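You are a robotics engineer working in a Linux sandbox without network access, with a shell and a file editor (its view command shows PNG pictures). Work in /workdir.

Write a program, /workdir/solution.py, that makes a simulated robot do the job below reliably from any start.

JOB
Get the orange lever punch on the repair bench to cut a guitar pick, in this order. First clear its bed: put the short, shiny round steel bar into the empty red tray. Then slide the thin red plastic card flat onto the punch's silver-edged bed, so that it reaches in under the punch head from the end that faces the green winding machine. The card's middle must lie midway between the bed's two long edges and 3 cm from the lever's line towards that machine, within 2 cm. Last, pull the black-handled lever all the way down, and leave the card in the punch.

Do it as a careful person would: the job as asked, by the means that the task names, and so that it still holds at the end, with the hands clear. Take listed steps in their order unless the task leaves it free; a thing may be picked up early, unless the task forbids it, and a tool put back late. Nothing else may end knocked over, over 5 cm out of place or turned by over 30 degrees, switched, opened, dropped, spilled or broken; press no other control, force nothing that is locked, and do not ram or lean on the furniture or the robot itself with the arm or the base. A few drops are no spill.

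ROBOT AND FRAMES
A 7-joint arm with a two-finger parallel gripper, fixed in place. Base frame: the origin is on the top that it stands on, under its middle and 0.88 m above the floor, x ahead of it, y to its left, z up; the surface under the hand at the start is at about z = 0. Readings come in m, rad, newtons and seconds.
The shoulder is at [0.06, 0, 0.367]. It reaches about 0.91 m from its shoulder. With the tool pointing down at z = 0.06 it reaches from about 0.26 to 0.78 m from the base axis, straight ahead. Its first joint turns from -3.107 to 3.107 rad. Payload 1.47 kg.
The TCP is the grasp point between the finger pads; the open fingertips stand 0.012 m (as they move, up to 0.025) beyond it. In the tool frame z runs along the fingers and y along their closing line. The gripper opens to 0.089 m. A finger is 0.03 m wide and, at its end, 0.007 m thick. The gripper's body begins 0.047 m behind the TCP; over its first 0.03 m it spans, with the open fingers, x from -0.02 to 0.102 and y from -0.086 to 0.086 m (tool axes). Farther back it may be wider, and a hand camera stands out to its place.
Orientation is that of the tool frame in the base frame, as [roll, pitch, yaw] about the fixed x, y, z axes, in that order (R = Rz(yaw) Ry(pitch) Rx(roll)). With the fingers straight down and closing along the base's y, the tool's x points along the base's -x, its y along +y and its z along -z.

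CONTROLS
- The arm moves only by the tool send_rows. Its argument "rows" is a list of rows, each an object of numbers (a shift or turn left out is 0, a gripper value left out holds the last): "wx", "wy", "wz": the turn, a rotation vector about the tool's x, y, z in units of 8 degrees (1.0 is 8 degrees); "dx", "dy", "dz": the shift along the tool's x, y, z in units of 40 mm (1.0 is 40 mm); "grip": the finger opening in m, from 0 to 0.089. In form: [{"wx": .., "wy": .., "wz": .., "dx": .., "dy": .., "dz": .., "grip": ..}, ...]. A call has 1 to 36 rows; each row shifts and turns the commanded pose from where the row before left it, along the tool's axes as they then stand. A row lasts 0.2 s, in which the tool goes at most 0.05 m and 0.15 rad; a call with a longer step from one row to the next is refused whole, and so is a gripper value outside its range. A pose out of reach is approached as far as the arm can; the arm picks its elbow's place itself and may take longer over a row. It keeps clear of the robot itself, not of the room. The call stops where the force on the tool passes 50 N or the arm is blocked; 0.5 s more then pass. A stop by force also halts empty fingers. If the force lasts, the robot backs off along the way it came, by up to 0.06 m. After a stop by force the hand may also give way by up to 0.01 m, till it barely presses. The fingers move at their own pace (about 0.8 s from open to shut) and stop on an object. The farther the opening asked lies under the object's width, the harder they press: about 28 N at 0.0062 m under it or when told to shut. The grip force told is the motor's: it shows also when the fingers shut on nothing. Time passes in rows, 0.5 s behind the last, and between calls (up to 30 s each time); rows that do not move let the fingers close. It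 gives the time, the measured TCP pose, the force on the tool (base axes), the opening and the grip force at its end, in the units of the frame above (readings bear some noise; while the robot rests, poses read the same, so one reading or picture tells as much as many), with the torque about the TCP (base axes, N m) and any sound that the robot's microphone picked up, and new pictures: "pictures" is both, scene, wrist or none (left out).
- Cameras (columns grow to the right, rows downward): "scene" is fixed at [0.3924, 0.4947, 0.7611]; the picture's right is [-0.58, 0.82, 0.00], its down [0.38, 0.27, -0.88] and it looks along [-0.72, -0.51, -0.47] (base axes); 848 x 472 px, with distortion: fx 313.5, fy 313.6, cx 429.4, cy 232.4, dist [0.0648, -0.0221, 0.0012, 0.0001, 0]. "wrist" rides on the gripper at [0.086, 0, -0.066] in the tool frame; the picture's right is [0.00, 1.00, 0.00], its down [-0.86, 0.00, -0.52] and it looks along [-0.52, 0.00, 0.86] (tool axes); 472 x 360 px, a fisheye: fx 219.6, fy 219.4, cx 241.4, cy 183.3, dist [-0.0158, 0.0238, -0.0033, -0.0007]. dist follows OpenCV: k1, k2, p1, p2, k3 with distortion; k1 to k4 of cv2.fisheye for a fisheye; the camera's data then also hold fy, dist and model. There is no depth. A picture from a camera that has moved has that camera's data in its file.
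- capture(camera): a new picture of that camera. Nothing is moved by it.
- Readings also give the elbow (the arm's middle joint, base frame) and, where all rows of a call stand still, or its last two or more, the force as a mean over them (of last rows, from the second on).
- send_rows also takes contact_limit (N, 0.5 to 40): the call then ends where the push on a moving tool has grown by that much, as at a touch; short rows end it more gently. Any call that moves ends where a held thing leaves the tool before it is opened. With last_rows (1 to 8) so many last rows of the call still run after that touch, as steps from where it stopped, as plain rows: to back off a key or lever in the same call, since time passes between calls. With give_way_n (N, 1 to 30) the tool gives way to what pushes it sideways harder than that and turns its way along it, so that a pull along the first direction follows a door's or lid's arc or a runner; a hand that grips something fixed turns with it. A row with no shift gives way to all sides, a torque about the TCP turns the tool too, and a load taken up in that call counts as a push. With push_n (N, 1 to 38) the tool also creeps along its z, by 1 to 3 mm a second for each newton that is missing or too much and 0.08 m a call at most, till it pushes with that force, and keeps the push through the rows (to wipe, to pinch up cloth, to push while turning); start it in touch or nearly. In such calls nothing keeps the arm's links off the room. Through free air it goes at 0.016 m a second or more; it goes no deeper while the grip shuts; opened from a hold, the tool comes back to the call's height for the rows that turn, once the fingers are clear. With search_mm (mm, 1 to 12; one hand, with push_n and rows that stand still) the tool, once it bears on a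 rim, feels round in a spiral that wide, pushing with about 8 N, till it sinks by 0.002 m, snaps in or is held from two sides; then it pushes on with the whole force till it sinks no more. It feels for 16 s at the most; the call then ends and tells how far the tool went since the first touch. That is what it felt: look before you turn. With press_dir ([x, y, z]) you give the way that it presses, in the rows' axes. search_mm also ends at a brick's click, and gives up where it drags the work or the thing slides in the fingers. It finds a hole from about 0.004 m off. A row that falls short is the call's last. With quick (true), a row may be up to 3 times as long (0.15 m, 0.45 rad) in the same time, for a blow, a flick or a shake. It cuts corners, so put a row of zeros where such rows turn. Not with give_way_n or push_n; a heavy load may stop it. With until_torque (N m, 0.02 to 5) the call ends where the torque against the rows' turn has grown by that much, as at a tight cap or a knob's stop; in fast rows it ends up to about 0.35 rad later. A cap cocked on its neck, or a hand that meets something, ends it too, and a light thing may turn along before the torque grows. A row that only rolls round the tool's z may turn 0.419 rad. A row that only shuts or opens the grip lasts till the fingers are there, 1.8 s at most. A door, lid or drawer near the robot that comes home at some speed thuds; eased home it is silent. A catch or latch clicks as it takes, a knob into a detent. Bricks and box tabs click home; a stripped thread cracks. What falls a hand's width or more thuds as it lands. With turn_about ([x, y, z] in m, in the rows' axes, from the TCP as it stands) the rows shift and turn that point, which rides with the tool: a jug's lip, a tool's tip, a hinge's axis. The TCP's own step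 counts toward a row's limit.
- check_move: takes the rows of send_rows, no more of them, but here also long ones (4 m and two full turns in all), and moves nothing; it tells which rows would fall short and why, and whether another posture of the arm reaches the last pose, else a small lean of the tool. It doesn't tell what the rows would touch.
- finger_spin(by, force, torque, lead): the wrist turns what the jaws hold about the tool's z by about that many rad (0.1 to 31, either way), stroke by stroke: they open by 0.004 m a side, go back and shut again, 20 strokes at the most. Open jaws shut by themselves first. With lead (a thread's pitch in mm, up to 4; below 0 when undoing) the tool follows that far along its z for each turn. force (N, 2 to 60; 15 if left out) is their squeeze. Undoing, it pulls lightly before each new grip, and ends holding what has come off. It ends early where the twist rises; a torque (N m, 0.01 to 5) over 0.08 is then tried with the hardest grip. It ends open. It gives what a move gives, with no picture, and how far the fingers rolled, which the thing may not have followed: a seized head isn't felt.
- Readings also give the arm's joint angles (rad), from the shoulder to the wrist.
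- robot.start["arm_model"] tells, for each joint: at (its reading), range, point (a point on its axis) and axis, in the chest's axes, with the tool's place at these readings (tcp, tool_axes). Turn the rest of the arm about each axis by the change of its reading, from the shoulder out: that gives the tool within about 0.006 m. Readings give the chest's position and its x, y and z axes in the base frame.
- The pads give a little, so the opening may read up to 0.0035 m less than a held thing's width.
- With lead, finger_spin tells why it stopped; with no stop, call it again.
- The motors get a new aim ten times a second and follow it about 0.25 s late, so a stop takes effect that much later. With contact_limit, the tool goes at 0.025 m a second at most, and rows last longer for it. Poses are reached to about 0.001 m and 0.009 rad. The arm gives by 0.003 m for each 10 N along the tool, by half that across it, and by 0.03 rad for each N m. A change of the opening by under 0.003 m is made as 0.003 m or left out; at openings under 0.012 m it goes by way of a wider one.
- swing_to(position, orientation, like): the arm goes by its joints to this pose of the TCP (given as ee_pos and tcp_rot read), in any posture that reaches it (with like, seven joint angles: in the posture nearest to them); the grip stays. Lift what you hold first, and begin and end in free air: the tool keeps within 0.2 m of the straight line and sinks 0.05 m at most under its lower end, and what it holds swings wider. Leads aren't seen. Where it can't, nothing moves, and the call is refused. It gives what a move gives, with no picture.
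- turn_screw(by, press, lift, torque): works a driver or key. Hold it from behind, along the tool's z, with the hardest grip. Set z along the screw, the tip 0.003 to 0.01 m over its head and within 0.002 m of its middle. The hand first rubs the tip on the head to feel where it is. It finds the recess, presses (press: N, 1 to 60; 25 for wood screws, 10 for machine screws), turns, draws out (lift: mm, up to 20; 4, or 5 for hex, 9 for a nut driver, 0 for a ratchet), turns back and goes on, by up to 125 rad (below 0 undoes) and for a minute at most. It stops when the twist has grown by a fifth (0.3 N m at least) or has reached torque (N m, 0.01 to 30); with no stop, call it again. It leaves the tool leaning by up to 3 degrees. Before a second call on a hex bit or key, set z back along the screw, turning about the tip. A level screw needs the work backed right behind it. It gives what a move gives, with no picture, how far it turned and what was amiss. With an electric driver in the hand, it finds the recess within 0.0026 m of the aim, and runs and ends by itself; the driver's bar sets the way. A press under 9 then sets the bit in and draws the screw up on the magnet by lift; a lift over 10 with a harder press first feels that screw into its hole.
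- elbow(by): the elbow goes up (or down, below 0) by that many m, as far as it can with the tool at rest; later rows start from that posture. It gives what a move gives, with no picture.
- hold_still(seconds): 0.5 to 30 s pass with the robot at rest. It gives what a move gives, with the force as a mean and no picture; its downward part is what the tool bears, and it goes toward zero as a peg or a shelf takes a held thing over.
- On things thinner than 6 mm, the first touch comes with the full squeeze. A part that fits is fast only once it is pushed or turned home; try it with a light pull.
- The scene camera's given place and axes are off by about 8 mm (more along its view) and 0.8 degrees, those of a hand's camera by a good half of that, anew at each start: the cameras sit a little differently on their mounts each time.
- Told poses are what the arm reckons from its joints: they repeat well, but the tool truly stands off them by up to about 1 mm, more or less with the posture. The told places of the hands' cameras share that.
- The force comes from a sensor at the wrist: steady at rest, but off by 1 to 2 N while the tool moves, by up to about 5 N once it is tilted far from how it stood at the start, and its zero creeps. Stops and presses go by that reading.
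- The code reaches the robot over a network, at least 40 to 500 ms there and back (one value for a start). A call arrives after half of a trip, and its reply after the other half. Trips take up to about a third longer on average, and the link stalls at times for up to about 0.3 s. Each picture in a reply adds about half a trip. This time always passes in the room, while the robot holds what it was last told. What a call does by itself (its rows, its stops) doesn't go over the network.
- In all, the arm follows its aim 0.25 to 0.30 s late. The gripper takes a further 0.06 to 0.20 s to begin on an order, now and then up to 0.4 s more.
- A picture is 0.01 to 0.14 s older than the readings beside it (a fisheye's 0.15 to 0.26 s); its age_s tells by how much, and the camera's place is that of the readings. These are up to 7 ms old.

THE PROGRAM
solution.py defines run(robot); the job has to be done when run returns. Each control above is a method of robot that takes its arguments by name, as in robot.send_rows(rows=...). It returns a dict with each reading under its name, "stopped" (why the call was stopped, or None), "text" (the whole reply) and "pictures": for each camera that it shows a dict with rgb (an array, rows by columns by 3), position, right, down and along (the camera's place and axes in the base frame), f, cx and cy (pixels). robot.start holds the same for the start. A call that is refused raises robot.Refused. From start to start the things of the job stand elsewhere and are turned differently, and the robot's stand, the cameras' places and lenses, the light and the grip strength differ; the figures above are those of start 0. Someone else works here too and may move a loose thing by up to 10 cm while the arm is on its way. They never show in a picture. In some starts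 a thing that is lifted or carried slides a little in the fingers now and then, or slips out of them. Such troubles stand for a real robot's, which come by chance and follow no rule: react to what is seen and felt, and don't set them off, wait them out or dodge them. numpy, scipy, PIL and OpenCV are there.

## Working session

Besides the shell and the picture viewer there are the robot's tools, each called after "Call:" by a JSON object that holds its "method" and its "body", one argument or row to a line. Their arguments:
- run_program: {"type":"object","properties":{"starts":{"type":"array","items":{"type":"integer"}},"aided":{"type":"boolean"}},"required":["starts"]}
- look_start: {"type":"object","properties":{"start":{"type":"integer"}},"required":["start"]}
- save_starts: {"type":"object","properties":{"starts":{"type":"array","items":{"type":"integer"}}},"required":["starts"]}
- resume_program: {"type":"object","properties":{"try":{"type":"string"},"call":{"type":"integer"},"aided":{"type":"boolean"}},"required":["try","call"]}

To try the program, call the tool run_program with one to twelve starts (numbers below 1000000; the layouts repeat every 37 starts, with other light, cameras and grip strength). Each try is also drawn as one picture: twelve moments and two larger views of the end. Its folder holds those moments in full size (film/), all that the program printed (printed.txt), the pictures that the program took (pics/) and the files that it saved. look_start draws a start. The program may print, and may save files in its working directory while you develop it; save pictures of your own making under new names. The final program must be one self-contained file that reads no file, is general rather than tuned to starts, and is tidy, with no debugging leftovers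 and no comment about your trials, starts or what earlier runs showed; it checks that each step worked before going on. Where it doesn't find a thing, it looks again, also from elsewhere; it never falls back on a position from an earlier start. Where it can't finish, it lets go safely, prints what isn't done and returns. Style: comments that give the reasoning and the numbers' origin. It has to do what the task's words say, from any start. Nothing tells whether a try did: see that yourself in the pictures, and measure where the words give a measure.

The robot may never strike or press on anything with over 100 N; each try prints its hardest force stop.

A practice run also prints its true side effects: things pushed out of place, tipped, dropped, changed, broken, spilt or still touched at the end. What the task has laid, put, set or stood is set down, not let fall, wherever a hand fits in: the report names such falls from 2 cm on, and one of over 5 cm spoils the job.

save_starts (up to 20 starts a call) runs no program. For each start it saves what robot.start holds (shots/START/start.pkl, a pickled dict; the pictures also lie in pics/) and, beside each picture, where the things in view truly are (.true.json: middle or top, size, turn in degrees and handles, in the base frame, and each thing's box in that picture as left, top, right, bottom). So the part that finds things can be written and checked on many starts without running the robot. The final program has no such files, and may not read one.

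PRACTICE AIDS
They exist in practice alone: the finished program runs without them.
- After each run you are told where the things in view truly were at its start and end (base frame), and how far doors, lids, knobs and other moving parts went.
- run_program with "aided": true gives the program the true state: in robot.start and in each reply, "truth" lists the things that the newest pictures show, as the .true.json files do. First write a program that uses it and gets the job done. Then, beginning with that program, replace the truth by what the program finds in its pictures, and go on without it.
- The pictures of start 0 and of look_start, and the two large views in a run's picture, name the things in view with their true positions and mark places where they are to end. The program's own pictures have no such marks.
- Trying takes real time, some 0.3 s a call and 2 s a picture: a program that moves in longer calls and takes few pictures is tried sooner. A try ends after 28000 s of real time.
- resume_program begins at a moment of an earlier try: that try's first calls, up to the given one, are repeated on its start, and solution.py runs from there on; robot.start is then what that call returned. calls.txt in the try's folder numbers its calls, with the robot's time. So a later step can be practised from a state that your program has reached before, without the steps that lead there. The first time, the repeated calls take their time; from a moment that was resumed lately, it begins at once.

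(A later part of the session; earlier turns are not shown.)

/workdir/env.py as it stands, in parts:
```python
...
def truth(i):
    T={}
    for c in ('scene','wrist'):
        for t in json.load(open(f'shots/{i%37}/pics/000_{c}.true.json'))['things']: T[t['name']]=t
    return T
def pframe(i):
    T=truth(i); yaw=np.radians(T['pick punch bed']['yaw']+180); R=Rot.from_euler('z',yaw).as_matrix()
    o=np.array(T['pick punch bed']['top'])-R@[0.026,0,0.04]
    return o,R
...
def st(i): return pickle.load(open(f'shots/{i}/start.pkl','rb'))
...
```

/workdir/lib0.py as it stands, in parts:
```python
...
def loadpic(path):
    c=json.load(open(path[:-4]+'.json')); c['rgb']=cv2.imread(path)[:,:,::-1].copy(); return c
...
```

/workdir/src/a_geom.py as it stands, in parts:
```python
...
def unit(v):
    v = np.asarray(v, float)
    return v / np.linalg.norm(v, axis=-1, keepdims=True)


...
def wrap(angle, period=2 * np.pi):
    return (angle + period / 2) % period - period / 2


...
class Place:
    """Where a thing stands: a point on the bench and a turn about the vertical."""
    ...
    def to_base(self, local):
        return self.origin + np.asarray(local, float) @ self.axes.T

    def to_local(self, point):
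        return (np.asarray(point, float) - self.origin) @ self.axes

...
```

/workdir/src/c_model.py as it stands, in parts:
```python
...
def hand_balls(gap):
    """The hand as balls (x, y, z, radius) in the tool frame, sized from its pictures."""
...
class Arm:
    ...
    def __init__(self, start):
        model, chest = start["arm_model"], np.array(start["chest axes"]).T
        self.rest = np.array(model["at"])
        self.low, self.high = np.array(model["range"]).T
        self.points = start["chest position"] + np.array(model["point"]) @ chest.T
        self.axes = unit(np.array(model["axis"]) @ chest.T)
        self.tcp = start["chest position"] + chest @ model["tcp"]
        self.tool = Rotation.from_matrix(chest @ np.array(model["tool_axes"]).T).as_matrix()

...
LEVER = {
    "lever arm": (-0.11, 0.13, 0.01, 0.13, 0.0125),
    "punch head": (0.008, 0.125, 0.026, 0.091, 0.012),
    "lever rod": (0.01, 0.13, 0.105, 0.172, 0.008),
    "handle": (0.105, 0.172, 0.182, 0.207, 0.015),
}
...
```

View /workdir/v/a.png

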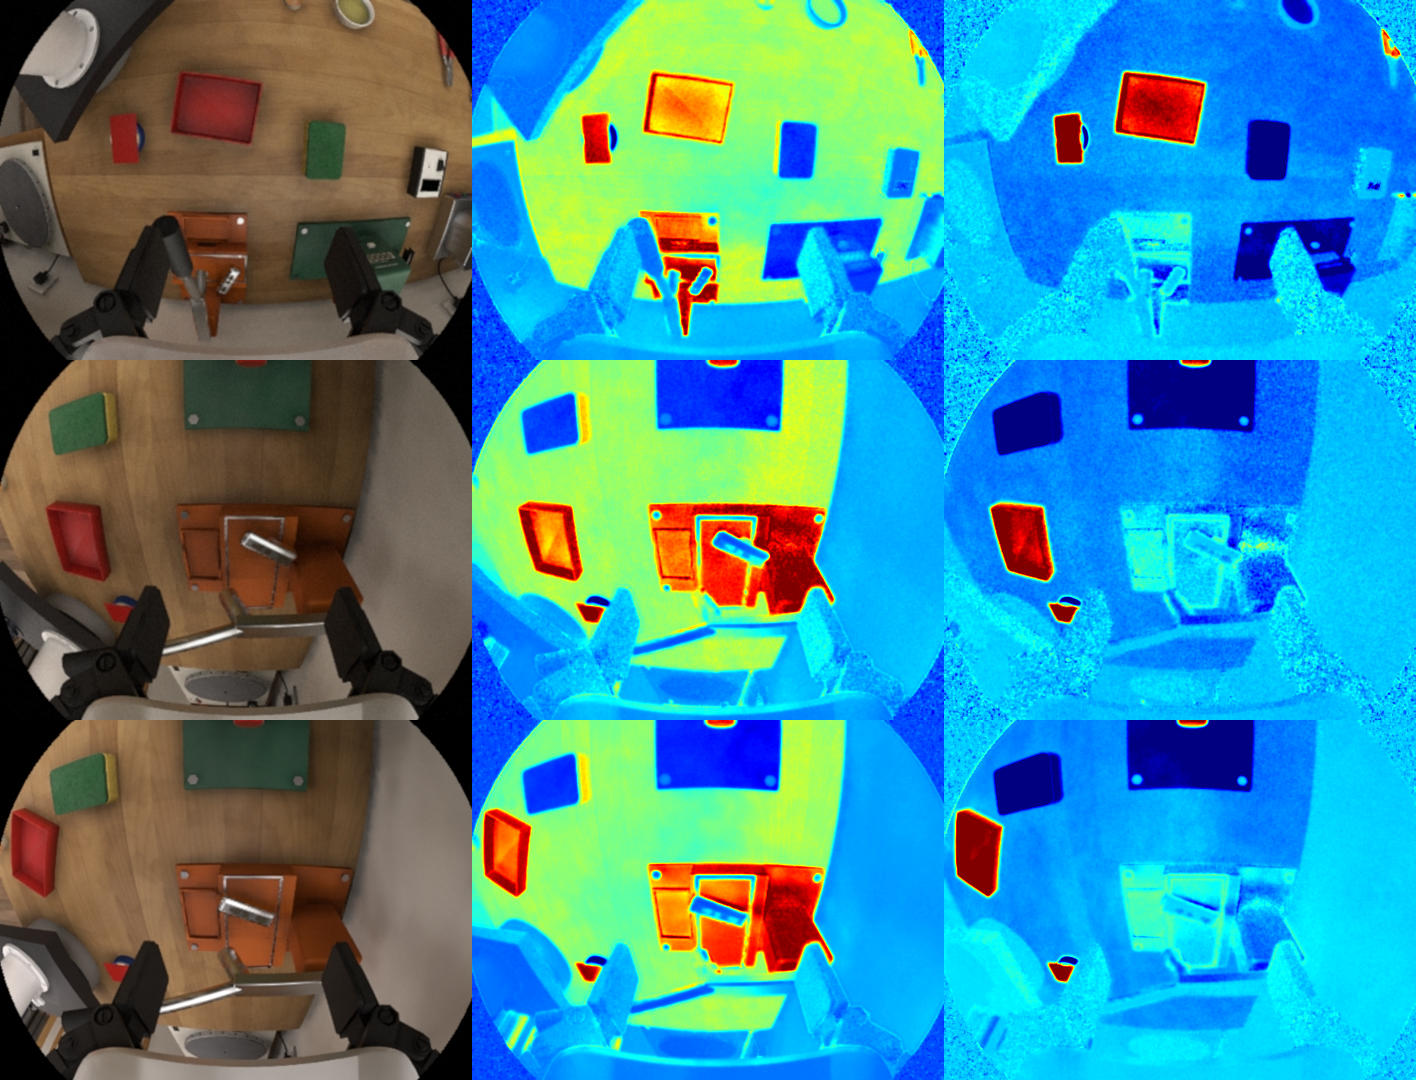

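```bash
cd /workdir && cat > src/b_see.py <<'E'
# ---------------------------------------------------------------- seeing

class View:
    """A picture with its camera. mount corrects the camera's place (shift and turn in its own
    axes), cast its colours; hidden are balls (x, y, z, radius) that block the view."""

    def __init__(self, picture, mount=np.zeros(6), cast=np.zeros(3), hidden=np.zeros((0, 4))):
        self.picture, self.hidden = picture, hidden
        self.centre, self.axes = self.pose(mount)
        # Ratios of the colours do not change with brightness; adding 8 calms the grain in the dark.
        self.colour = np.log(cv2.GaussianBlur(np.float32(picture["rgb"]), (0, 0), 0.7) + 8) - np.float32(cast)
        red, green, blue = np.moveaxis(self.colour, 2, 0)
        self.warmth = red - blue                            # steel 0.1, wood 0.7, orange and red 1.3
        self.redness = red - green - np.abs(green - blue)   # green -0.6, wood -0.1, orange 0, red 0.9

    def pose(self, mount):
        axes = np.array([self.picture[name] for name in ("right", "down", "along")])
        return self.picture["position"] + mount[:3] @ axes, Rotation.from_rotvec(mount[3:]).as_matrix() @ axes

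    def sample(self, image, points):
        """The image's values at a 2-D array of points; NaN where the camera cannot see them."""
        camera, k = self.picture, self.picture["dist"]
        rays = unit(points - self.centre)
        x, y, z = np.moveaxis(rays @ self.axes.T, -1, 0)
        angle = np.arccos(np.clip(z, -1, 1))
        if camera["model"] == "fisheye":
            scale = angle * np.polyval([k[3], k[2], k[1], k[0], 1], angle ** 2) / (np.hypot(x, y) + 1e-9)
            x, y = x * scale, y * scale
        else:
            x, y = x / np.maximum(z, 0.1), y / np.maximum(z, 0.1)
            r2 = x * x + y * y
            scale = np.polyval([k[4], k[1], k[0], 1], r2)
            x, y = (x * scale + 2 * k[2] * x * y + k[3] * (r2 + 2 * x * x),
                    y * scale + 2 * k[3] * x * y + k[2] * (r2 + 2 * y * y))
        values = cv2.remap(np.float32(image), np.float32(camera["f"] * x + camera["cx"]),
                           np.float32(camera["fy"] * y + camera["cy"]), cv2.INTER_LINEAR, borderValue=np.nan)
        unseen = angle > 1.04   # the fisheye's image circle; the other lens model folds back beyond it
        for ball in self.hidden:
            way = ball[:3] - self.centre
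            if way @ way > (1.5 * ball[3]) ** 2:
                unseen |= rays @ way > np.sqrt(way @ way - ball[3] ** 2)
        values[unseen] = np.nan
        return values


def grid(place, xs, ys, height):
    x, y = np.meshgrid(xs, ys)
    return place.to_base(np.stack([x, y, np.full_like(x, height)], -1))


def search(chart, points, boxes, yaws):
    """Slide and turn a pattern over a chart (values at a grid of points along the base's axes, NaN
    for unseen). The pattern is boxes (sign, box); each scores its mean less that of a frame round it.
    Returns the best Place and its score."""
    step, chart = points[0, 1, 0] - points[0, 0, 0], np.nan_to_num(chart)
    size = int(1.6 * max(np.hypot(np.abs(box[:2]).max(), np.abs(box[2:4]).max()) for _, box in boxes) / step) + 1
    offsets = step * np.arange(-size, size + 1)
    best = None, -np.inf
    for yaw in yaws:
        local, kernel = grid(Place(0, 0, -yaw), offsets, offsets, 0)[..., :2], 0
        for sign, (x0, x1, y0, y1, *_) in boxes:
            out = (np.abs(2 * local - [x0 + x1, y0 + y1]) / [x1 - x0, y1 - y0]).max(-1)
            inside, frame = out < 1, (out >= 1) & (out < 1.6)
            kernel = kernel + sign * (inside / inside.sum() - frame / frame.sum())
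        score = cv2.filter2D(chart, -1, np.float32(kernel), borderType=cv2.BORDER_CONSTANT)
        at = np.unravel_index(np.argmax(score), score.shape)
        if score[at] > best[1]:
            best = Place(*points[at][:2], yaw), score[at]
    return best


def outline(box, place, eye):
    """Points and outward normals round a box's outline from the eye: the lower edge of the sides
    that face it, the upper edge of the others."""
    points, normals, eye = [], [], place.to_local(eye)
    for axis in (0, 1):
        for end, normal in zip(box[2 * axis:2 * axis + 2], (-np.eye(3)[axis], np.eye(3)[axis])):
            for along in np.arange(box[2 - 2 * axis] + 0.004, box[3 - 2 * axis] - 0.003, 0.003):
                point = np.array([along, along, box[5]])
                point[axis] = end
                point[2] = box[4] if (eye - point) @ normal > 0 else box[5]
                points.append(point)
                normals.append(normal)
    return np.array(points), np.array(normals)


def fit(place, marks, reach, mount, calibrate=False):
    """Fit a Place to edges in pictures, and if asked the camera's mount too. marks are (view, image,
    box, line): the image falls outwards across the box's outline, or with line dips on it.
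    Returns the Place, the mount, and the share of the outlines on which the marks were found."""
    numbers = np.r_[place.numbers(), mount]
    free = 9 if calibrate else 3
    for span in (reach, reach / 2, 0.003):
        place, found, offsets = Place(*numbers[:3]), [], np.arange(-span - 0.004, span + 0.0041, 0.0005)
        for view, image, box, line in marks:
            view.centre, view.axes = view.pose(numbers[3:])
            points, normals = outline(box, place, view.centre)
            across = view.sample(image, place.to_base(points[:, None] + offsets[:, None] * normals[:, None]))
            strength = np.nan_to_num((across[:, :-16] + across[:, 16:]) / 2 - across[:, 8:-8] if line
                                     else across[:, 5:-11] - across[:, 11:-5])
            seen = strength.max(1) > 0.1
            spots = place.to_base(points + offsets[8 + strength.argmax(1), None] * normals)
            found.append((view, (spots[seen] - view.centre) @ view.axes.T, points[seen], normals[seen], len(seen)))

        def misses(guess):
            guess, result = np.r_[guess, numbers[free:]], []
            for view, rays, points, normals, _ in found:
                centre, axes = view.pose(guess[3:])
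                rays = rays @ axes
                spots = centre + rays * ((points[:, 2] - centre[2]) / rays[:, 2])[:, None]
                result.append(((Place(*guess[:3]).to_local(spots) - points) * normals).sum(1))
            # The mount is told to about 4 mm and 0.5 degrees; that much weighs as a miss of 0.5 mm.
            return np.concatenate(result + [0.0005 * guess[3:] / np.repeat([0.004, 0.009], 3)])

        numbers[:free] = least_squares(misses, numbers[:free], loss="cauchy", f_scale=span / 5, x_scale=0.01).x
    share = (np.abs(misses(numbers[:free])[:-6]) < 0.0015).sum() / sum(entry[-1] for entry in found)
    return Place(*numbers[:3]), numbers[3:], share


def soft(values, low, high):
    """-0.5 at low, 0.5 at high: no evidence is 0, and a perfect match scores 1."""
    return np.clip((values - low) / (high - low), 0, 1) - 0.5


WOOD = np.log(np.array([150.0, 112.0, 72.0]) + 8)   # the bench's colour, to which pictures are balanced
FOOT = (-0.075, 0.075, -0.14, 0.10, 0.0, 0.010)
RIM = (-0.0735, 0.0735, -0.032, 0.032, 0.042, 0.042)
WINDER = (0.165, 0.43, -0.06, 0.08, 0.0, 0.01)


def find_punch(views):
    """Roughly where the punch stands: a warm oblong with the cold one of the winder beside it."""
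    points = grid(Place(0, 0, 0), np.arange(-0.5, 1.1, 0.008), np.arange(-1.0, 1.0, 0.008), 0.02)
    charts = []
    for view in views:
        warmth, redness = view.sample(view.warmth, points), view.sample(view.redness, points)
        warmth -= np.nanpercentile(warmth, 70)   # most of what is seen is wood, and the rest colder
        charts.append(np.nan_to_num(np.clip(warmth, 0, 0.4) * (redness < 0.4) - np.clip(-0.2 - redness, 0, 0.3)))
    return search(np.sum(charts, 0), points, [(1, FOOT), (-1, WINDER)], np.radians(np.arange(0, 360, 3)))
E
cat > p1.py <<'E'
exec(open('src/a_geom.py').read()); exec(open('src/c_model.py').read()); exec(open('src/b_see.py').read())
from env import st,pframe,truth
import time
for i in range(37):
    s=st(i); o,R=pframe(i); P=Place(o[0],o[1],np.arctan2(R[1,0],R[0,0])); out=f'{i:2d}'
    for cams in (('scene','wrist'),('scene',),('wrist',)):
        t=time.time(); p,sc=find_punch([View(s['pictures'][c]) for c in cams])
        e=P.to_local(p.origin)*1000; out+=f' | {e[0]:5.0f} {e[1]:5.0f} {np.degrees(wrap(p.yaw-P.yaw)):4.0f} s={sc:.2f}'
    print(out)
print(time.time()-t)
E
python3 p1.py
```

```text
 0 |   -12     0    0 s=0.99 |     4     0    0 s=0.44 |   -12     0    0 s=0.56
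 1 |    12    24   -3 s=0.96 |    12    24    0 s=0.58 |     4     0    0 s=0.49
 2 |    14     8    0 s=0.98 |    30    24    0 s=0.65 |    -2     0    0 s=0.51
 3 |     1     7    0 s=0.74 |    12     7    0 s=0.29 |     1     7    0 s=0.46
 4 |     4     0    0 s=0.78 |     4     0    0 s=0.32 |     4     0    0 s=0.46
 5 |     0     8    0 s=1.06 |     0     8    0 s=0.57 |     8     8   -3 s=0.49
 6 |     6     0    0 s=0.94 |     6     0    0 s=0.54 |    -2     0    0 s=0.40
 7 |     4    16    0 s=0.93 |     4    16    0 s=0.53 |    -4     8    0 s=0.45
 8 |    -4    24   -3 s=0.83 |    12    48    0 s=0.51 |   -12     8    0 s=0.52
 9 |     4    16    0 s=0.91 |    -4    24    0 s=0.55 |     4     8    0 s=0.44
10 |    -4     8    0 s=1.02 |    28    32    0 s=0.58 |    -4     8    0 s=0.59
11 |    -8     4    0 s=0.86 |    72   476  -99 s=0.38 |    -8     4    0 s=0.57
12 |   -16    -8    0 s=0.76 |     8    24    0 s=0.25 |   -16    -8    0 s=0.57
13 |   -12     0    0 s=0.92 |   -12    32    0 s=0.44 |    -4    -8    0 s=0.60
14 |   -20     8    0 s=0.92 |     4     8    0 s=0.34 |   -20     8    0 s=0.63
15 |    -5     1    0 s=0.81 |    34   -61   90 s=0.34 |    -5     1    0 s=0.47
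16 |    -4     8    0 s=0.98 |    12    32    0 s=0.54 |    -4     0    0 s=0.59
17 |    -2     0    0 s=0.87 |    -2    -8    0 s=0.39 |     6     0    0 s=0.50
18 |     4    16   -3 s=0.96 |    12    24    0 s=0.51 |     4     0    0 s=0.49
19 |    -4    16   -3 s=0.85 |     4    40    0 s=0.48 |    -4    -8    0 s=0.55
20 |     6    13    6 s=0.79 |    23    52    0 s=0.51 |    -5    13    0 s=0.43
21 |     6     8   -3 s=0.68 |  -250   -24  177 s=0.23 |    -2     0    0 s=0.48
22 |    -5     1    0 s=1.05 |     6    13    0 s=0.57 |   -11    -4    0 s=0.52
23 |     4     8    0 s=0.93 |    -4     8    0 s=0.49 |     4     0    0 s=0.44
24 |     4    -8    0 s=1.10 |     4    -8    0 s=0.52 |   -12    -8    0 s=0.60
25 |    -4     0    0 s=0.94 |   -12    32    0 s=0.58 |    -4     0    0 s=0.51
26 |     4     0    0 s=0.88 |    -4     0    0 s=0.51 |    12     8    0 s=0.42
27 |   -12     0    0 s=1.02 |   -12     0    0 s=0.58 |     4     0    0 s=0.49
28 |   -20    16   -3 s=0.80 |   -20    40    0 s=0.54 |     4    -8    0 s=0.52
29 |     8     0    0 s=0.84 |     8     0    0 s=0.51 |     8     8    0 s=0.34
30 |   -11    -4    0 s=0.92 |    34    18    0 s=0.55 |   -11    -4    0 s=0.55
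31 |     4    16    0 s=0.92 |     4    24    0 s=0.51 |     4     8    0 s=0.43
32 |   -12     0    0 s=0.95 |     4     8    0 s=0.52 |   -12    -8    0 s=0.49
33 |   -11     7    0 s=0.94 |     1    18    0 s=0.51 |   -16     1    0 s=0.50
34 |   -16    13    0 s=0.64 |    68    86  -84 s=0.29 |   -11     7    0 s=0.49
35 |    -8     0    0 s=1.10 |    -8     0    0 s=0.59 |    -8     8    0 s=0.51
36 |     4     8    0 s=1.00 |     4     8    0 s=0.58 |    -4     0    0 s=0.44
1.3304932117462158
```

```bash
cd /workdir && cat > p2.py <<'E'
exec(open('src/a_geom.py').read()); exec(open('src/c_model.py').read()); exec(open('src/b_see.py').read())
from env import st,pframe,truth,loadpic
import time,glob,json
CARD=(-0.043,0.043,-0.0275,0.0275,0.021,0.022); TRAY=(-0.065,0.065,-0.05,0.05,0,0.03)
def toolpose(pic):
    A=np.array([pic[k] for k in('right','down','along')]).T
    a=np.arctan2(0.52,0.856); T=np.array([[0,1,0],[-np.cos(a),0,-np.sin(a)],[-np.sin(a),0,np.cos(a)]]).T
    R=A@T.T; return np.array(pic['position'])-R@[0.086,0,-0.066],R
def hid(pic,gap,P):
    t,R=toolpose(pic); b=hand_balls(gap); b=b[b[:,2]>-0.08]; out=[np.c_[t+b[:,:3]@R.T,b[:,3]+0.003]]
    if P:
      for y0,z0,y1,z1,r in LEVER.values():
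        n=int(np.hypot(y1-y0,z1-z0)/r)+2
        out.append(np.c_[P.to_base(np.linspace([0,y0,z0],[0,y1,z1],n)),np.full(n,r+0.003)])
    return np.vstack(out)
def err(p,P,T,name,per=np.pi):
    t=T[name]; e=(p.origin-t['centre'])@P.axes*1000
    return f"{e[0]:5.1f} {e[1]:5.1f} {np.degrees(wrap(p.yaw-np.radians(t['yaw']),per)):4.1f}"
if __name__=='__main__':
  for i in (0,1,2,3,5,10,12,20,21,29,35):
    s=st(i); o,R=pframe(i); P=Place(o[0],o[1],np.arctan2(R[1,0],R[0,0])); T=truth(i)
    pics=[loadpic(f) for f in sorted(glob.glob(f'runs/010_start{i}/pics/*_wrist.png'))]
    p,sc=find_punch([View(s['pictures'][c]) for c in ('scene','wrist')])
    V=[View(q,hidden=hid(q,0.088,None)) for q in pics[:2]]
    t=time.time()
    p,m,sh=fit(p,[(v,v.warmth,FOOT,False) for v in V],0.03,np.zeros(6))
    e=P.to_local(p.origin)*1000; out=f'{i:2d} {e[0]:5.1f} {e[1]:5.1f} {np.degrees(wrap(p.yaw-P.yaw)):4.1f} sh={sh:.2f}'
    V=[View(q,hidden=hid(q,0.088,p)) for q in pics[1:4]]
    p,m,sh=fit(p,[(v,v.warmth,FOOT,False) for v in V]+[(v,v.warmth,RIM,True) for v in V],0.012,np.zeros(6),True)
    e=P.to_local(p.origin)*1000; out+=f' | {e[0]:5.1f} {e[1]:5.1f} {np.degrees(wrap(p.yaw-P.yaw)):4.1f} sh={sh:.2f} m={np.round(m[:3]*1000,1)} {np.round(np.degrees(m[3:]),1)} {time.time()-t:.1f}s\n      card'
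    c=T['celluloid blank']; c0=Place(c['centre'][0]+0.003,c['centre'][1]-0.003,np.radians(c['yaw']+4))
    for k in (1,2,4):
        v=View(pics[k],m,hidden=hid(pics[k],0.088 if k<4 else 0.022,p))
        c1,_,sh=fit(c0,[(v,soft(v.redness,0,0.8),CARD,False)],0.01,m); out+=' | '+err(c1,P,T,'celluloid blank')+f' {sh:.2f}'
    c1,_,sh=fit(c0,[(v,soft(v.redness,0,0.8),CARD,False)],0.01,0*m); out+=' | raw '+err(c1,P,T,'celluloid blank')
    print(out)
E
python3 p2.py
```

```text
 0  -0.6   0.3  0.4 sh=0.30 |   1.0   0.8  0.3 sh=0.52 m=[5.  1.4 3.2] [0.2 0.8 0.5] 0.3s
      card |  -1.2   1.0  0.3 0.90 |  -1.6  -0.8  0.5 0.90 |   0.9   1.3  0.2 0.99 | raw  -3.3  -1.8 -0.2
 1   1.8  -7.5 -0.5 sh=0.27 |   0.2   0.4 -0.1 sh=0.54 m=[ 1.3 -5.8  5.5] [-0.1  0.1  0.2] 0.3s
      card |   1.1   2.5 -0.6 0.86 |  -0.6  -0.0  0.0 0.81 |   0.4   2.4 -0.6 0.81 | raw   5.9  -1.5 -4.1
 2  -2.6   0.7 -0.0 sh=0.29 |  -0.9   0.4  0.0 sh=0.52 m=[ 0.8 -0.   2.6] [0.1 0.1 0.1] 0.3s
      card |  -1.0   2.3 -0.4 0.88 |  -2.5   0.8 -0.1 0.86 |  -1.8   2.2 -0.1 0.99 | raw  -2.8   0.8 -0.1
 3  -0.9   4.5 -0.1 sh=0.30 |  -0.7  -0.4  0.2 sh=0.52 m=[ 2.9  3.  -7. ] [0.1 0.5 0.4] 0.2s
      card |  -1.9   0.8  0.1 0.92 |  -3.0  -2.3  0.4 0.86 |  -2.0   1.1  0.2 1.00 | raw  -6.3   0.1  0.1
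 5  -1.1   2.0  0.2 sh=0.25 |  -1.0  -1.9 -0.1 sh=0.54 m=[-2.8 -2.8  2.5] [0.1 0.4 0.1] 0.3s
      card |  -1.8  -0.0  0.0 0.87 |  -2.1  -0.4 -0.1 0.87 |  -1.1  -0.3  0.1 0.99 | raw   3.6   1.6  1.3
10   5.3   1.0 -0.4 sh=0.35 |   1.0  -1.6  0.5 sh=0.52 m=[-3.8 -3.5  5.8] [-0.4  0.2  0.2] 0.3s
      card |  -0.9  -2.3  0.4 0.97 |  -2.4  -2.7  0.6 0.90 |   0.8  -2.7  0.9 1.00 | raw   6.4  -1.9  0.3
12  -6.6  -6.8  1.1 sh=0.26 |  -1.8  -0.3 -0.3 sh=0.54 m=[2.  1.7 2.9] [ 0.2 -0.1 -0.2] 0.3s
      card |  -1.4   2.0 -0.4 0.90 |  -1.7   1.2 -0.1 0.90 |  -1.4   1.1 -0.0 0.99 | raw  -5.3  -2.2  0.2
20   2.4   7.8 -1.4 sh=0.20 |   1.4   0.8 -0.1 sh=0.51 m=[-2.3 -2.7  1.6] [0.7 0.2 0.5] 0.4s
      card |   2.0   2.6 -0.6 0.87 |   0.1   1.3 -0.1 0.79 |   0.8   2.2 -0.3 0.99 | raw   2.6   4.3 -0.2
21  -2.4   4.0 -0.2 sh=0.31 |   0.1   1.2  0.3 sh=0.51 m=[ 3.5 -1.  -6.2] [0.4 0.3 0.3] 0.3s
      card |  -1.0   2.4  0.0 0.81 |  -2.8   0.8  0.2 0.80 |  -1.1   2.6  0.0 0.93 | raw  -2.9  -0.1 -0.2
29  -2.3   5.6  0.9 sh=0.21 |   0.8  -0.8 -0.3 sh=0.50 m=[ 0.2 -0.9  0.1] [0.6 0.5 0.3] 0.4s
      card |   1.6   1.5 -0.5 0.85 |   0.5   0.6  0.2 0.85 |   0.6   3.1 -0.8 0.83 | raw   0.2   5.8 -0.7
35  -9.8  -0.7 -0.4 sh=0.28 |  -1.9  -0.9  0.0 sh=0.57 m=[-1.2 -0.3  8.5] [0.1 0.4 0.6] 0.2s
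      card |  -2.8   0.1  0.4 0.91 |  -3.3  -0.7  0.3 0.90 |  -1.4   0.4  0.4 0.95 | raw  -1.4   4.6 -3.0
```

```bash
cd /workdir && cat > p3.py <<'E'
from p2 import *
import collections
acc=collections.defaultdict(list)
for i in (0,1,2,3,5,10,12,20,21,29,35):
    o,R=pframe(i); P=Place(o[0],o[1],np.arctan2(R[1,0],R[0,0]))
    pics=[loadpic(f) for f in sorted(glob.glob(f'runs/010_start{i}/pics/*_wrist.png'))]
    V=[View(q,hidden=hid(q,0.088,P)) for q in pics[1:4]]
    marks=[(v,v.warmth,FOOT,False) for v in V]+[(v,v.warmth,RIM,True) for v in V]
    p,m,sh=fit(P,marks,0.012,np.zeros(6),True)
    span=0.003; offsets=np.arange(-span - 0.004, span + 0.0041, 0.0005)
    for k,(view,image,box,line) in enumerate(marks):
        view.centre, view.axes = view.pose(m)
        points, normals = outline(box, p, view.centre)
        across = view.sample(image, p.to_base(points[:, None] + offsets[:, None] * normals[:, None]))
        strength = np.nan_to_num((across[:, :-16] + across[:, 16:]) / 2 - across[:, 8:-8] if line else across[:, 5:-11] - across[:, 11:-5])
        seen = strength.max(1) > 0.1; d=offsets[8+strength.argmax(1)]
        for n in ((-1,0),(1,0),(0,-1),(0,1)):
            s=(normals[:,:2]==n).all(1)
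            if (s&seen).sum()>5: acc[('rim' if line else 'foot',n,'BCA'[k%3])].append((d[s&seen].mean()*1000,d[s&seen].std()*1000,(s&seen).sum()/s.sum()))
for k in sorted(acc): print(k,len(acc[k]),np.round(np.mean(acc[k],0),2))
E
python3 p3.py
```

```text
('foot', (-1, 0), 'A') 11 [-2.55  1.14  0.21]
('foot', (-1, 0), 'B') 11 [-0.27  1.04  0.21]
('foot', (-1, 0), 'C') 11 [-0.18  0.49  1.  ]
('foot', (0, -1), 'A') 11 [0.48 1.25 0.64]
('foot', (0, -1), 'B') 11 [-2.93  0.17  0.37]
('foot', (0, -1), 'C') 11 [0.36 0.95 0.61]
('foot', (0, 1), 'A') 11 [-0.92  1.34  0.99]
('foot', (0, 1), 'B') 11 [-0.44  0.63  0.9 ]
('foot', (0, 1), 'C') 11 [-0.05  0.57  1.  ]
('foot', (1, 0), 'A') 11 [-0.09  0.44  1.  ]
('foot', (1, 0), 'B') 11 [-1.02  1.5   0.92]
('foot', (1, 0), 'C') 11 [-1.66  1.98  0.4 ]
('rim', (-1, 0), 'A') 4 [0.2  0.54 0.36]
('rim', (-1, 0), 'C') 11 [0.73 0.29 1.  ]
('rim', (0, -1), 'A') 11 [-0.35  0.89  0.95]
('rim', (0, -1), 'B') 9 [1.39 0.93 0.32]
('rim', (0, -1), 'C') 11 [0.01 0.65 0.92]
('rim', (0, 1), 'A') 11 [0.5  0.58 0.64]
('rim', (0, 1), 'B') 11 [-0.1   0.8   0.63]
('rim', (0, 1), 'C') 11 [0.27 0.36 0.67]
('rim', (1, 0), 'A') 11 [0.96 0.32 1.  ]
('rim', (1, 0), 'B') 11 [0.58 0.56 0.99]
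```

```bash
cd /workdir && sed -i 's/RIM = (-0.0735, 0.0735, -0.032, 0.032, 0.042, 0.042)/RIM = (-0.074, 0.074, -0.032, 0.032, 0.043, 0.043)/' src/b_see.py && cat > p4.py <<'E'
from p2 import *
def locate(view,image,size,floor,near,reach,m,top=None):
    l,w,h=size; box=(-l/2,l/2,-w/2,w/2,floor,floor+h)
    if top: box=box[:4]+(floor+top,floor+top)
    s=np.arange(-reach,reach,0.002 if reach<0.15 else 0.003); pts=grid(Place(near[0],near[1],0),s,s,(box[4]+box[5])/2)
    p,sc=search(view.sample(image,pts),pts,[(1,box)],np.radians(np.arange(0,180,6)))
    p2,_,sh=fit(p,[(view,image,box,False)],0.008,m)
    return p,sc,p2,sh
for i in (0,1,2,3,5,10,12,20,21,29,35):
    o,R=pframe(i); P=Place(o[0],o[1],np.arctan2(R[1,0],R[0,0])); T=truth(i)
    pics=[loadpic(f) for f in sorted(glob.glob(f'runs/010_start{i}/pics/*_wrist.png'))]
    V=[View(q,hidden=hid(q,0.088,P)) for q in pics[1:4]]
    p,m,sh=fit(P,[(v,v.warmth,FOOT,False) for v in V]+[(v,v.warmth,RIM,True) for v in V],0.012,np.zeros(6),True)
    pts=grid(p,np.arange(-0.2,0.3,0.01),np.arange(0.11,0.45,0.01),0)
    cast=np.nanmedian(V[0].sample(V[0].colour,pts).reshape(-1,3),0)-WOOD
    B,C,A=[View(q,m,cast,hid(q,0.088,p)) for q in pics[1:4]]; D=View(pics[4],m,cast,hid(pics[4],0.022,p))
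    steel=lambda v: soft(-v.warmth,-0.9,-0.2)-np.where(v.redness<-0.4,soft(-v.warmth,-0.9,-0.2)+0.5,0)
    red=lambda v: soft(v.redness,0.1,0.5)
    out=f'{i:2d} cast {np.round(cast-cast[1],2)[[0,2]]} bar'
    for v in (A,C,B):
        a,sc,b,sh=locate(v,steel(v),(0.068,0.02,0.02),0.04,p.origin,0.12,m,0.012); out+=f' | {sc:.2f} '+err(b,P,T,'steel tone bar')+f' {sh:.2f}'
    a,sc,b,sh=locate(B,steel(B),(0.068,0.02,0.02),0.0,p.to_base([0.05,0.3,0]),0.25,m,0.012); out+=f' false {sc:.2f} {np.round(p.to_local(a.origin)[:2],2)}\n   tray'
    for v in (B,A):
        a,sc,b,sh=locate(v,red(v),(0.13,0.1,0.03),0,p.to_base([0.05,0.28,0]),0.3,m); out+=f' | {sc:.2f} '+err(b,P,T,'reject tray')+f' {sh:.2f}'
    out+=' card'
    for v in (B,D):
        a,sc,b,sh=locate(v,red(v),(0.086,0.055,0.001),0.021,p.to_base([-0.1,0.24,0]),0.2,m); out+=f' | {sc:.2f} '+err(b,P,T,'celluloid blank')+f' {sh:.2f}'
    a,sc,b,sh=locate(A,red(A),(0.086,0.055,0.001),0.04,p.origin,0.1,m); out+=f' false {sc:.2f}'
    print(out)
E
time python3 p4.py
```

```text
 0 cast [-0.    0.05] bar | 0.80  -2.5   0.9  2.8 0.88 | 0.42   5.5   1.5 -1.1 0.44 | 0.60   1.6  -2.5 -2.6 0.58 false 0.38 [-0.17  0.51]
   tray | 0.93  -1.0   2.0  0.8 0.99 | 0.72  -3.2   4.5  1.5 0.59 card | 0.95  -1.6   1.5  0.6 0.74 | 0.95   0.8   1.2 -0.0 0.98 false 0.22
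 1 cast [-0.02  0.03] bar | 0.80  -2.3  -0.5 -1.1 0.88 | 0.49   5.4  -4.0  7.1 0.42 | 0.76   1.9  -1.7  0.3 0.85 false 0.40 [-0.11  0.24]
   tray | 0.83  -0.7   2.8  0.2 0.76 | 0.75  19.1 -287.2 -88.8 0.00 card | 0.93  -0.1   2.4 -0.2 0.80 | 0.80   0.3   2.1 -1.0 0.73 false 0.21
 2 cast [-0.05  0.11] bar | 0.83  -3.0   1.2  2.3 0.96 | 0.41   2.4  -0.5  5.2 0.37 | 0.81  -0.5  -3.7  0.2 0.88 false 0.35 [0.24 0.46]
   tray | 0.82  -1.3   1.7 -1.1 0.76 | 0.85  -0.3   3.0 -3.2 0.42 card | 0.94  -1.7   2.3  0.2 0.86 | 0.96  -1.4   2.2 -0.0 0.97 false 0.22
 3 cast [0.03 0.06] bar | 0.80  -3.3  -1.0 -0.5 0.90 | 0.48 -47.0 -128.7  5.6 0.40 | 0.78  -1.8  -4.9 -2.0 0.92 false 0.36 [-0.17  0.39]
   tray | 0.95  -1.6   1.2  0.7 1.00 | 0.81  -1.8   3.2  0.5 0.96 card | 0.94  -2.5   0.5 -0.1 0.91 | 0.92  -2.0   0.9  0.1 0.99 false 0.20
 5 cast [-0.14  0.16] bar | 0.71  -1.2  -2.8  0.7 0.85 | 0.54   1.7  -2.8 -1.4 0.60 | 0.56  11.6  -6.3 -1.8 0.44 false 0.34 [0.25 0.46]
   tray | 0.94  -1.1   0.3 -0.0 0.99 | 0.75  -0.3   4.0 -0.8 0.53 card | 0.95  -2.1  -0.1 -0.1 0.88 | 0.97  -1.1  -0.7  0.0 0.98 false 0.22
10 cast [0.02 0.07] bar | 0.82  -1.2  -1.1  1.1 0.94 | 0.33   7.3  -2.0  4.9 0.21 | 0.75   2.1  -7.3  1.9 0.83 false 0.39 [-0.17  0.51]
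   tray | 0.81  -0.1  -1.0  0.8 0.96 | 0.86  -2.2   1.4  1.2 0.49 card | 0.93  -0.6  -2.4  0.4 0.95 | 0.95   0.4  -3.0  0.6 0.95 false 0.22
12 cast [0.01 0.08] bar | 0.83  -5.4  -0.0  1.3 0.87 | 0.29 -95.1 -123.3 89.8 0.38 | 0.74  -1.8  -4.4 -0.1 0.90 false 0.35 [0.25 0.46]
   tray | 0.92   0.0   1.0 -0.5 0.99 | 0.64  42.4 -1152.6 89.8 0.00 card | 0.95  -1.6   2.1 -0.1 0.90 | 0.97  -1.5   0.9 -0.4 0.99 false 0.22
20 cast [0.03 0.05] bar | 0.81  -1.6  -0.3 -1.2 0.90 | 0.50 -54.7 -118.8 73.8 0.37 | 0.79   3.2  -3.1  1.1 0.85 false 0.36 [-0.17  0.39]
   tray | 0.95   1.1   2.1 -0.4 0.97 | 0.75   9.4 -16.3 89.7 0.43 card | 0.94   1.7   2.0  0.1 0.87 | 0.93   0.9   1.6 -0.0 0.97 false 0.21
21 cast [-0.02  0.05] bar | 0.82  -1.8   0.6 -0.6 0.87 | 0.59   3.1   2.7  2.1 0.69 | 0.75   1.4  -6.8 -1.7 0.63 false 0.36 [0.25 0.46]
   tray | 0.93  -1.3   2.6  0.9 1.00 | 0.76  -2.1   6.5 -0.6 0.43 card | 0.94  -1.6   1.8  0.4 0.85 | 0.96  -1.4   2.4 -0.1 0.95 false 0.21
29 cast [0.03 0.07] bar | 0.81  -1.3  -0.9  3.4 0.96 | 0.45   0.5  -6.6 15.1 0.31 | 0.75   1.0  -5.8  1.1 0.92 false 0.35 [0.25 0.46]
   tray | 0.92   2.5   2.1 -0.8 0.70 | 0.67  40.4  65.2 -0.3 0.18 card | 0.94   1.2   1.1 -0.9 0.87 | 0.95   0.4   2.9 -0.9 0.80 false 0.22
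35 cast [0.03 0.05] bar | 0.79  -3.8  -0.6 -2.8 0.65 | 0.30 -100.8 -131.9 -3.4 0.40 | 0.65  -2.0  -5.1 -5.4 0.60 false 0.35 [0.25 0.46]
   tray | 0.94  -2.4   0.1 -0.1 0.98 | 0.79  -3.8   0.3  0.3 0.49 card | 0.96  -2.9   0.6 -0.1 0.91 | 0.96  -1.7   0.5  0.1 0.93 false 0.22
real	0m15.939s
user	0m14.966s
sys	0m0.206s
```

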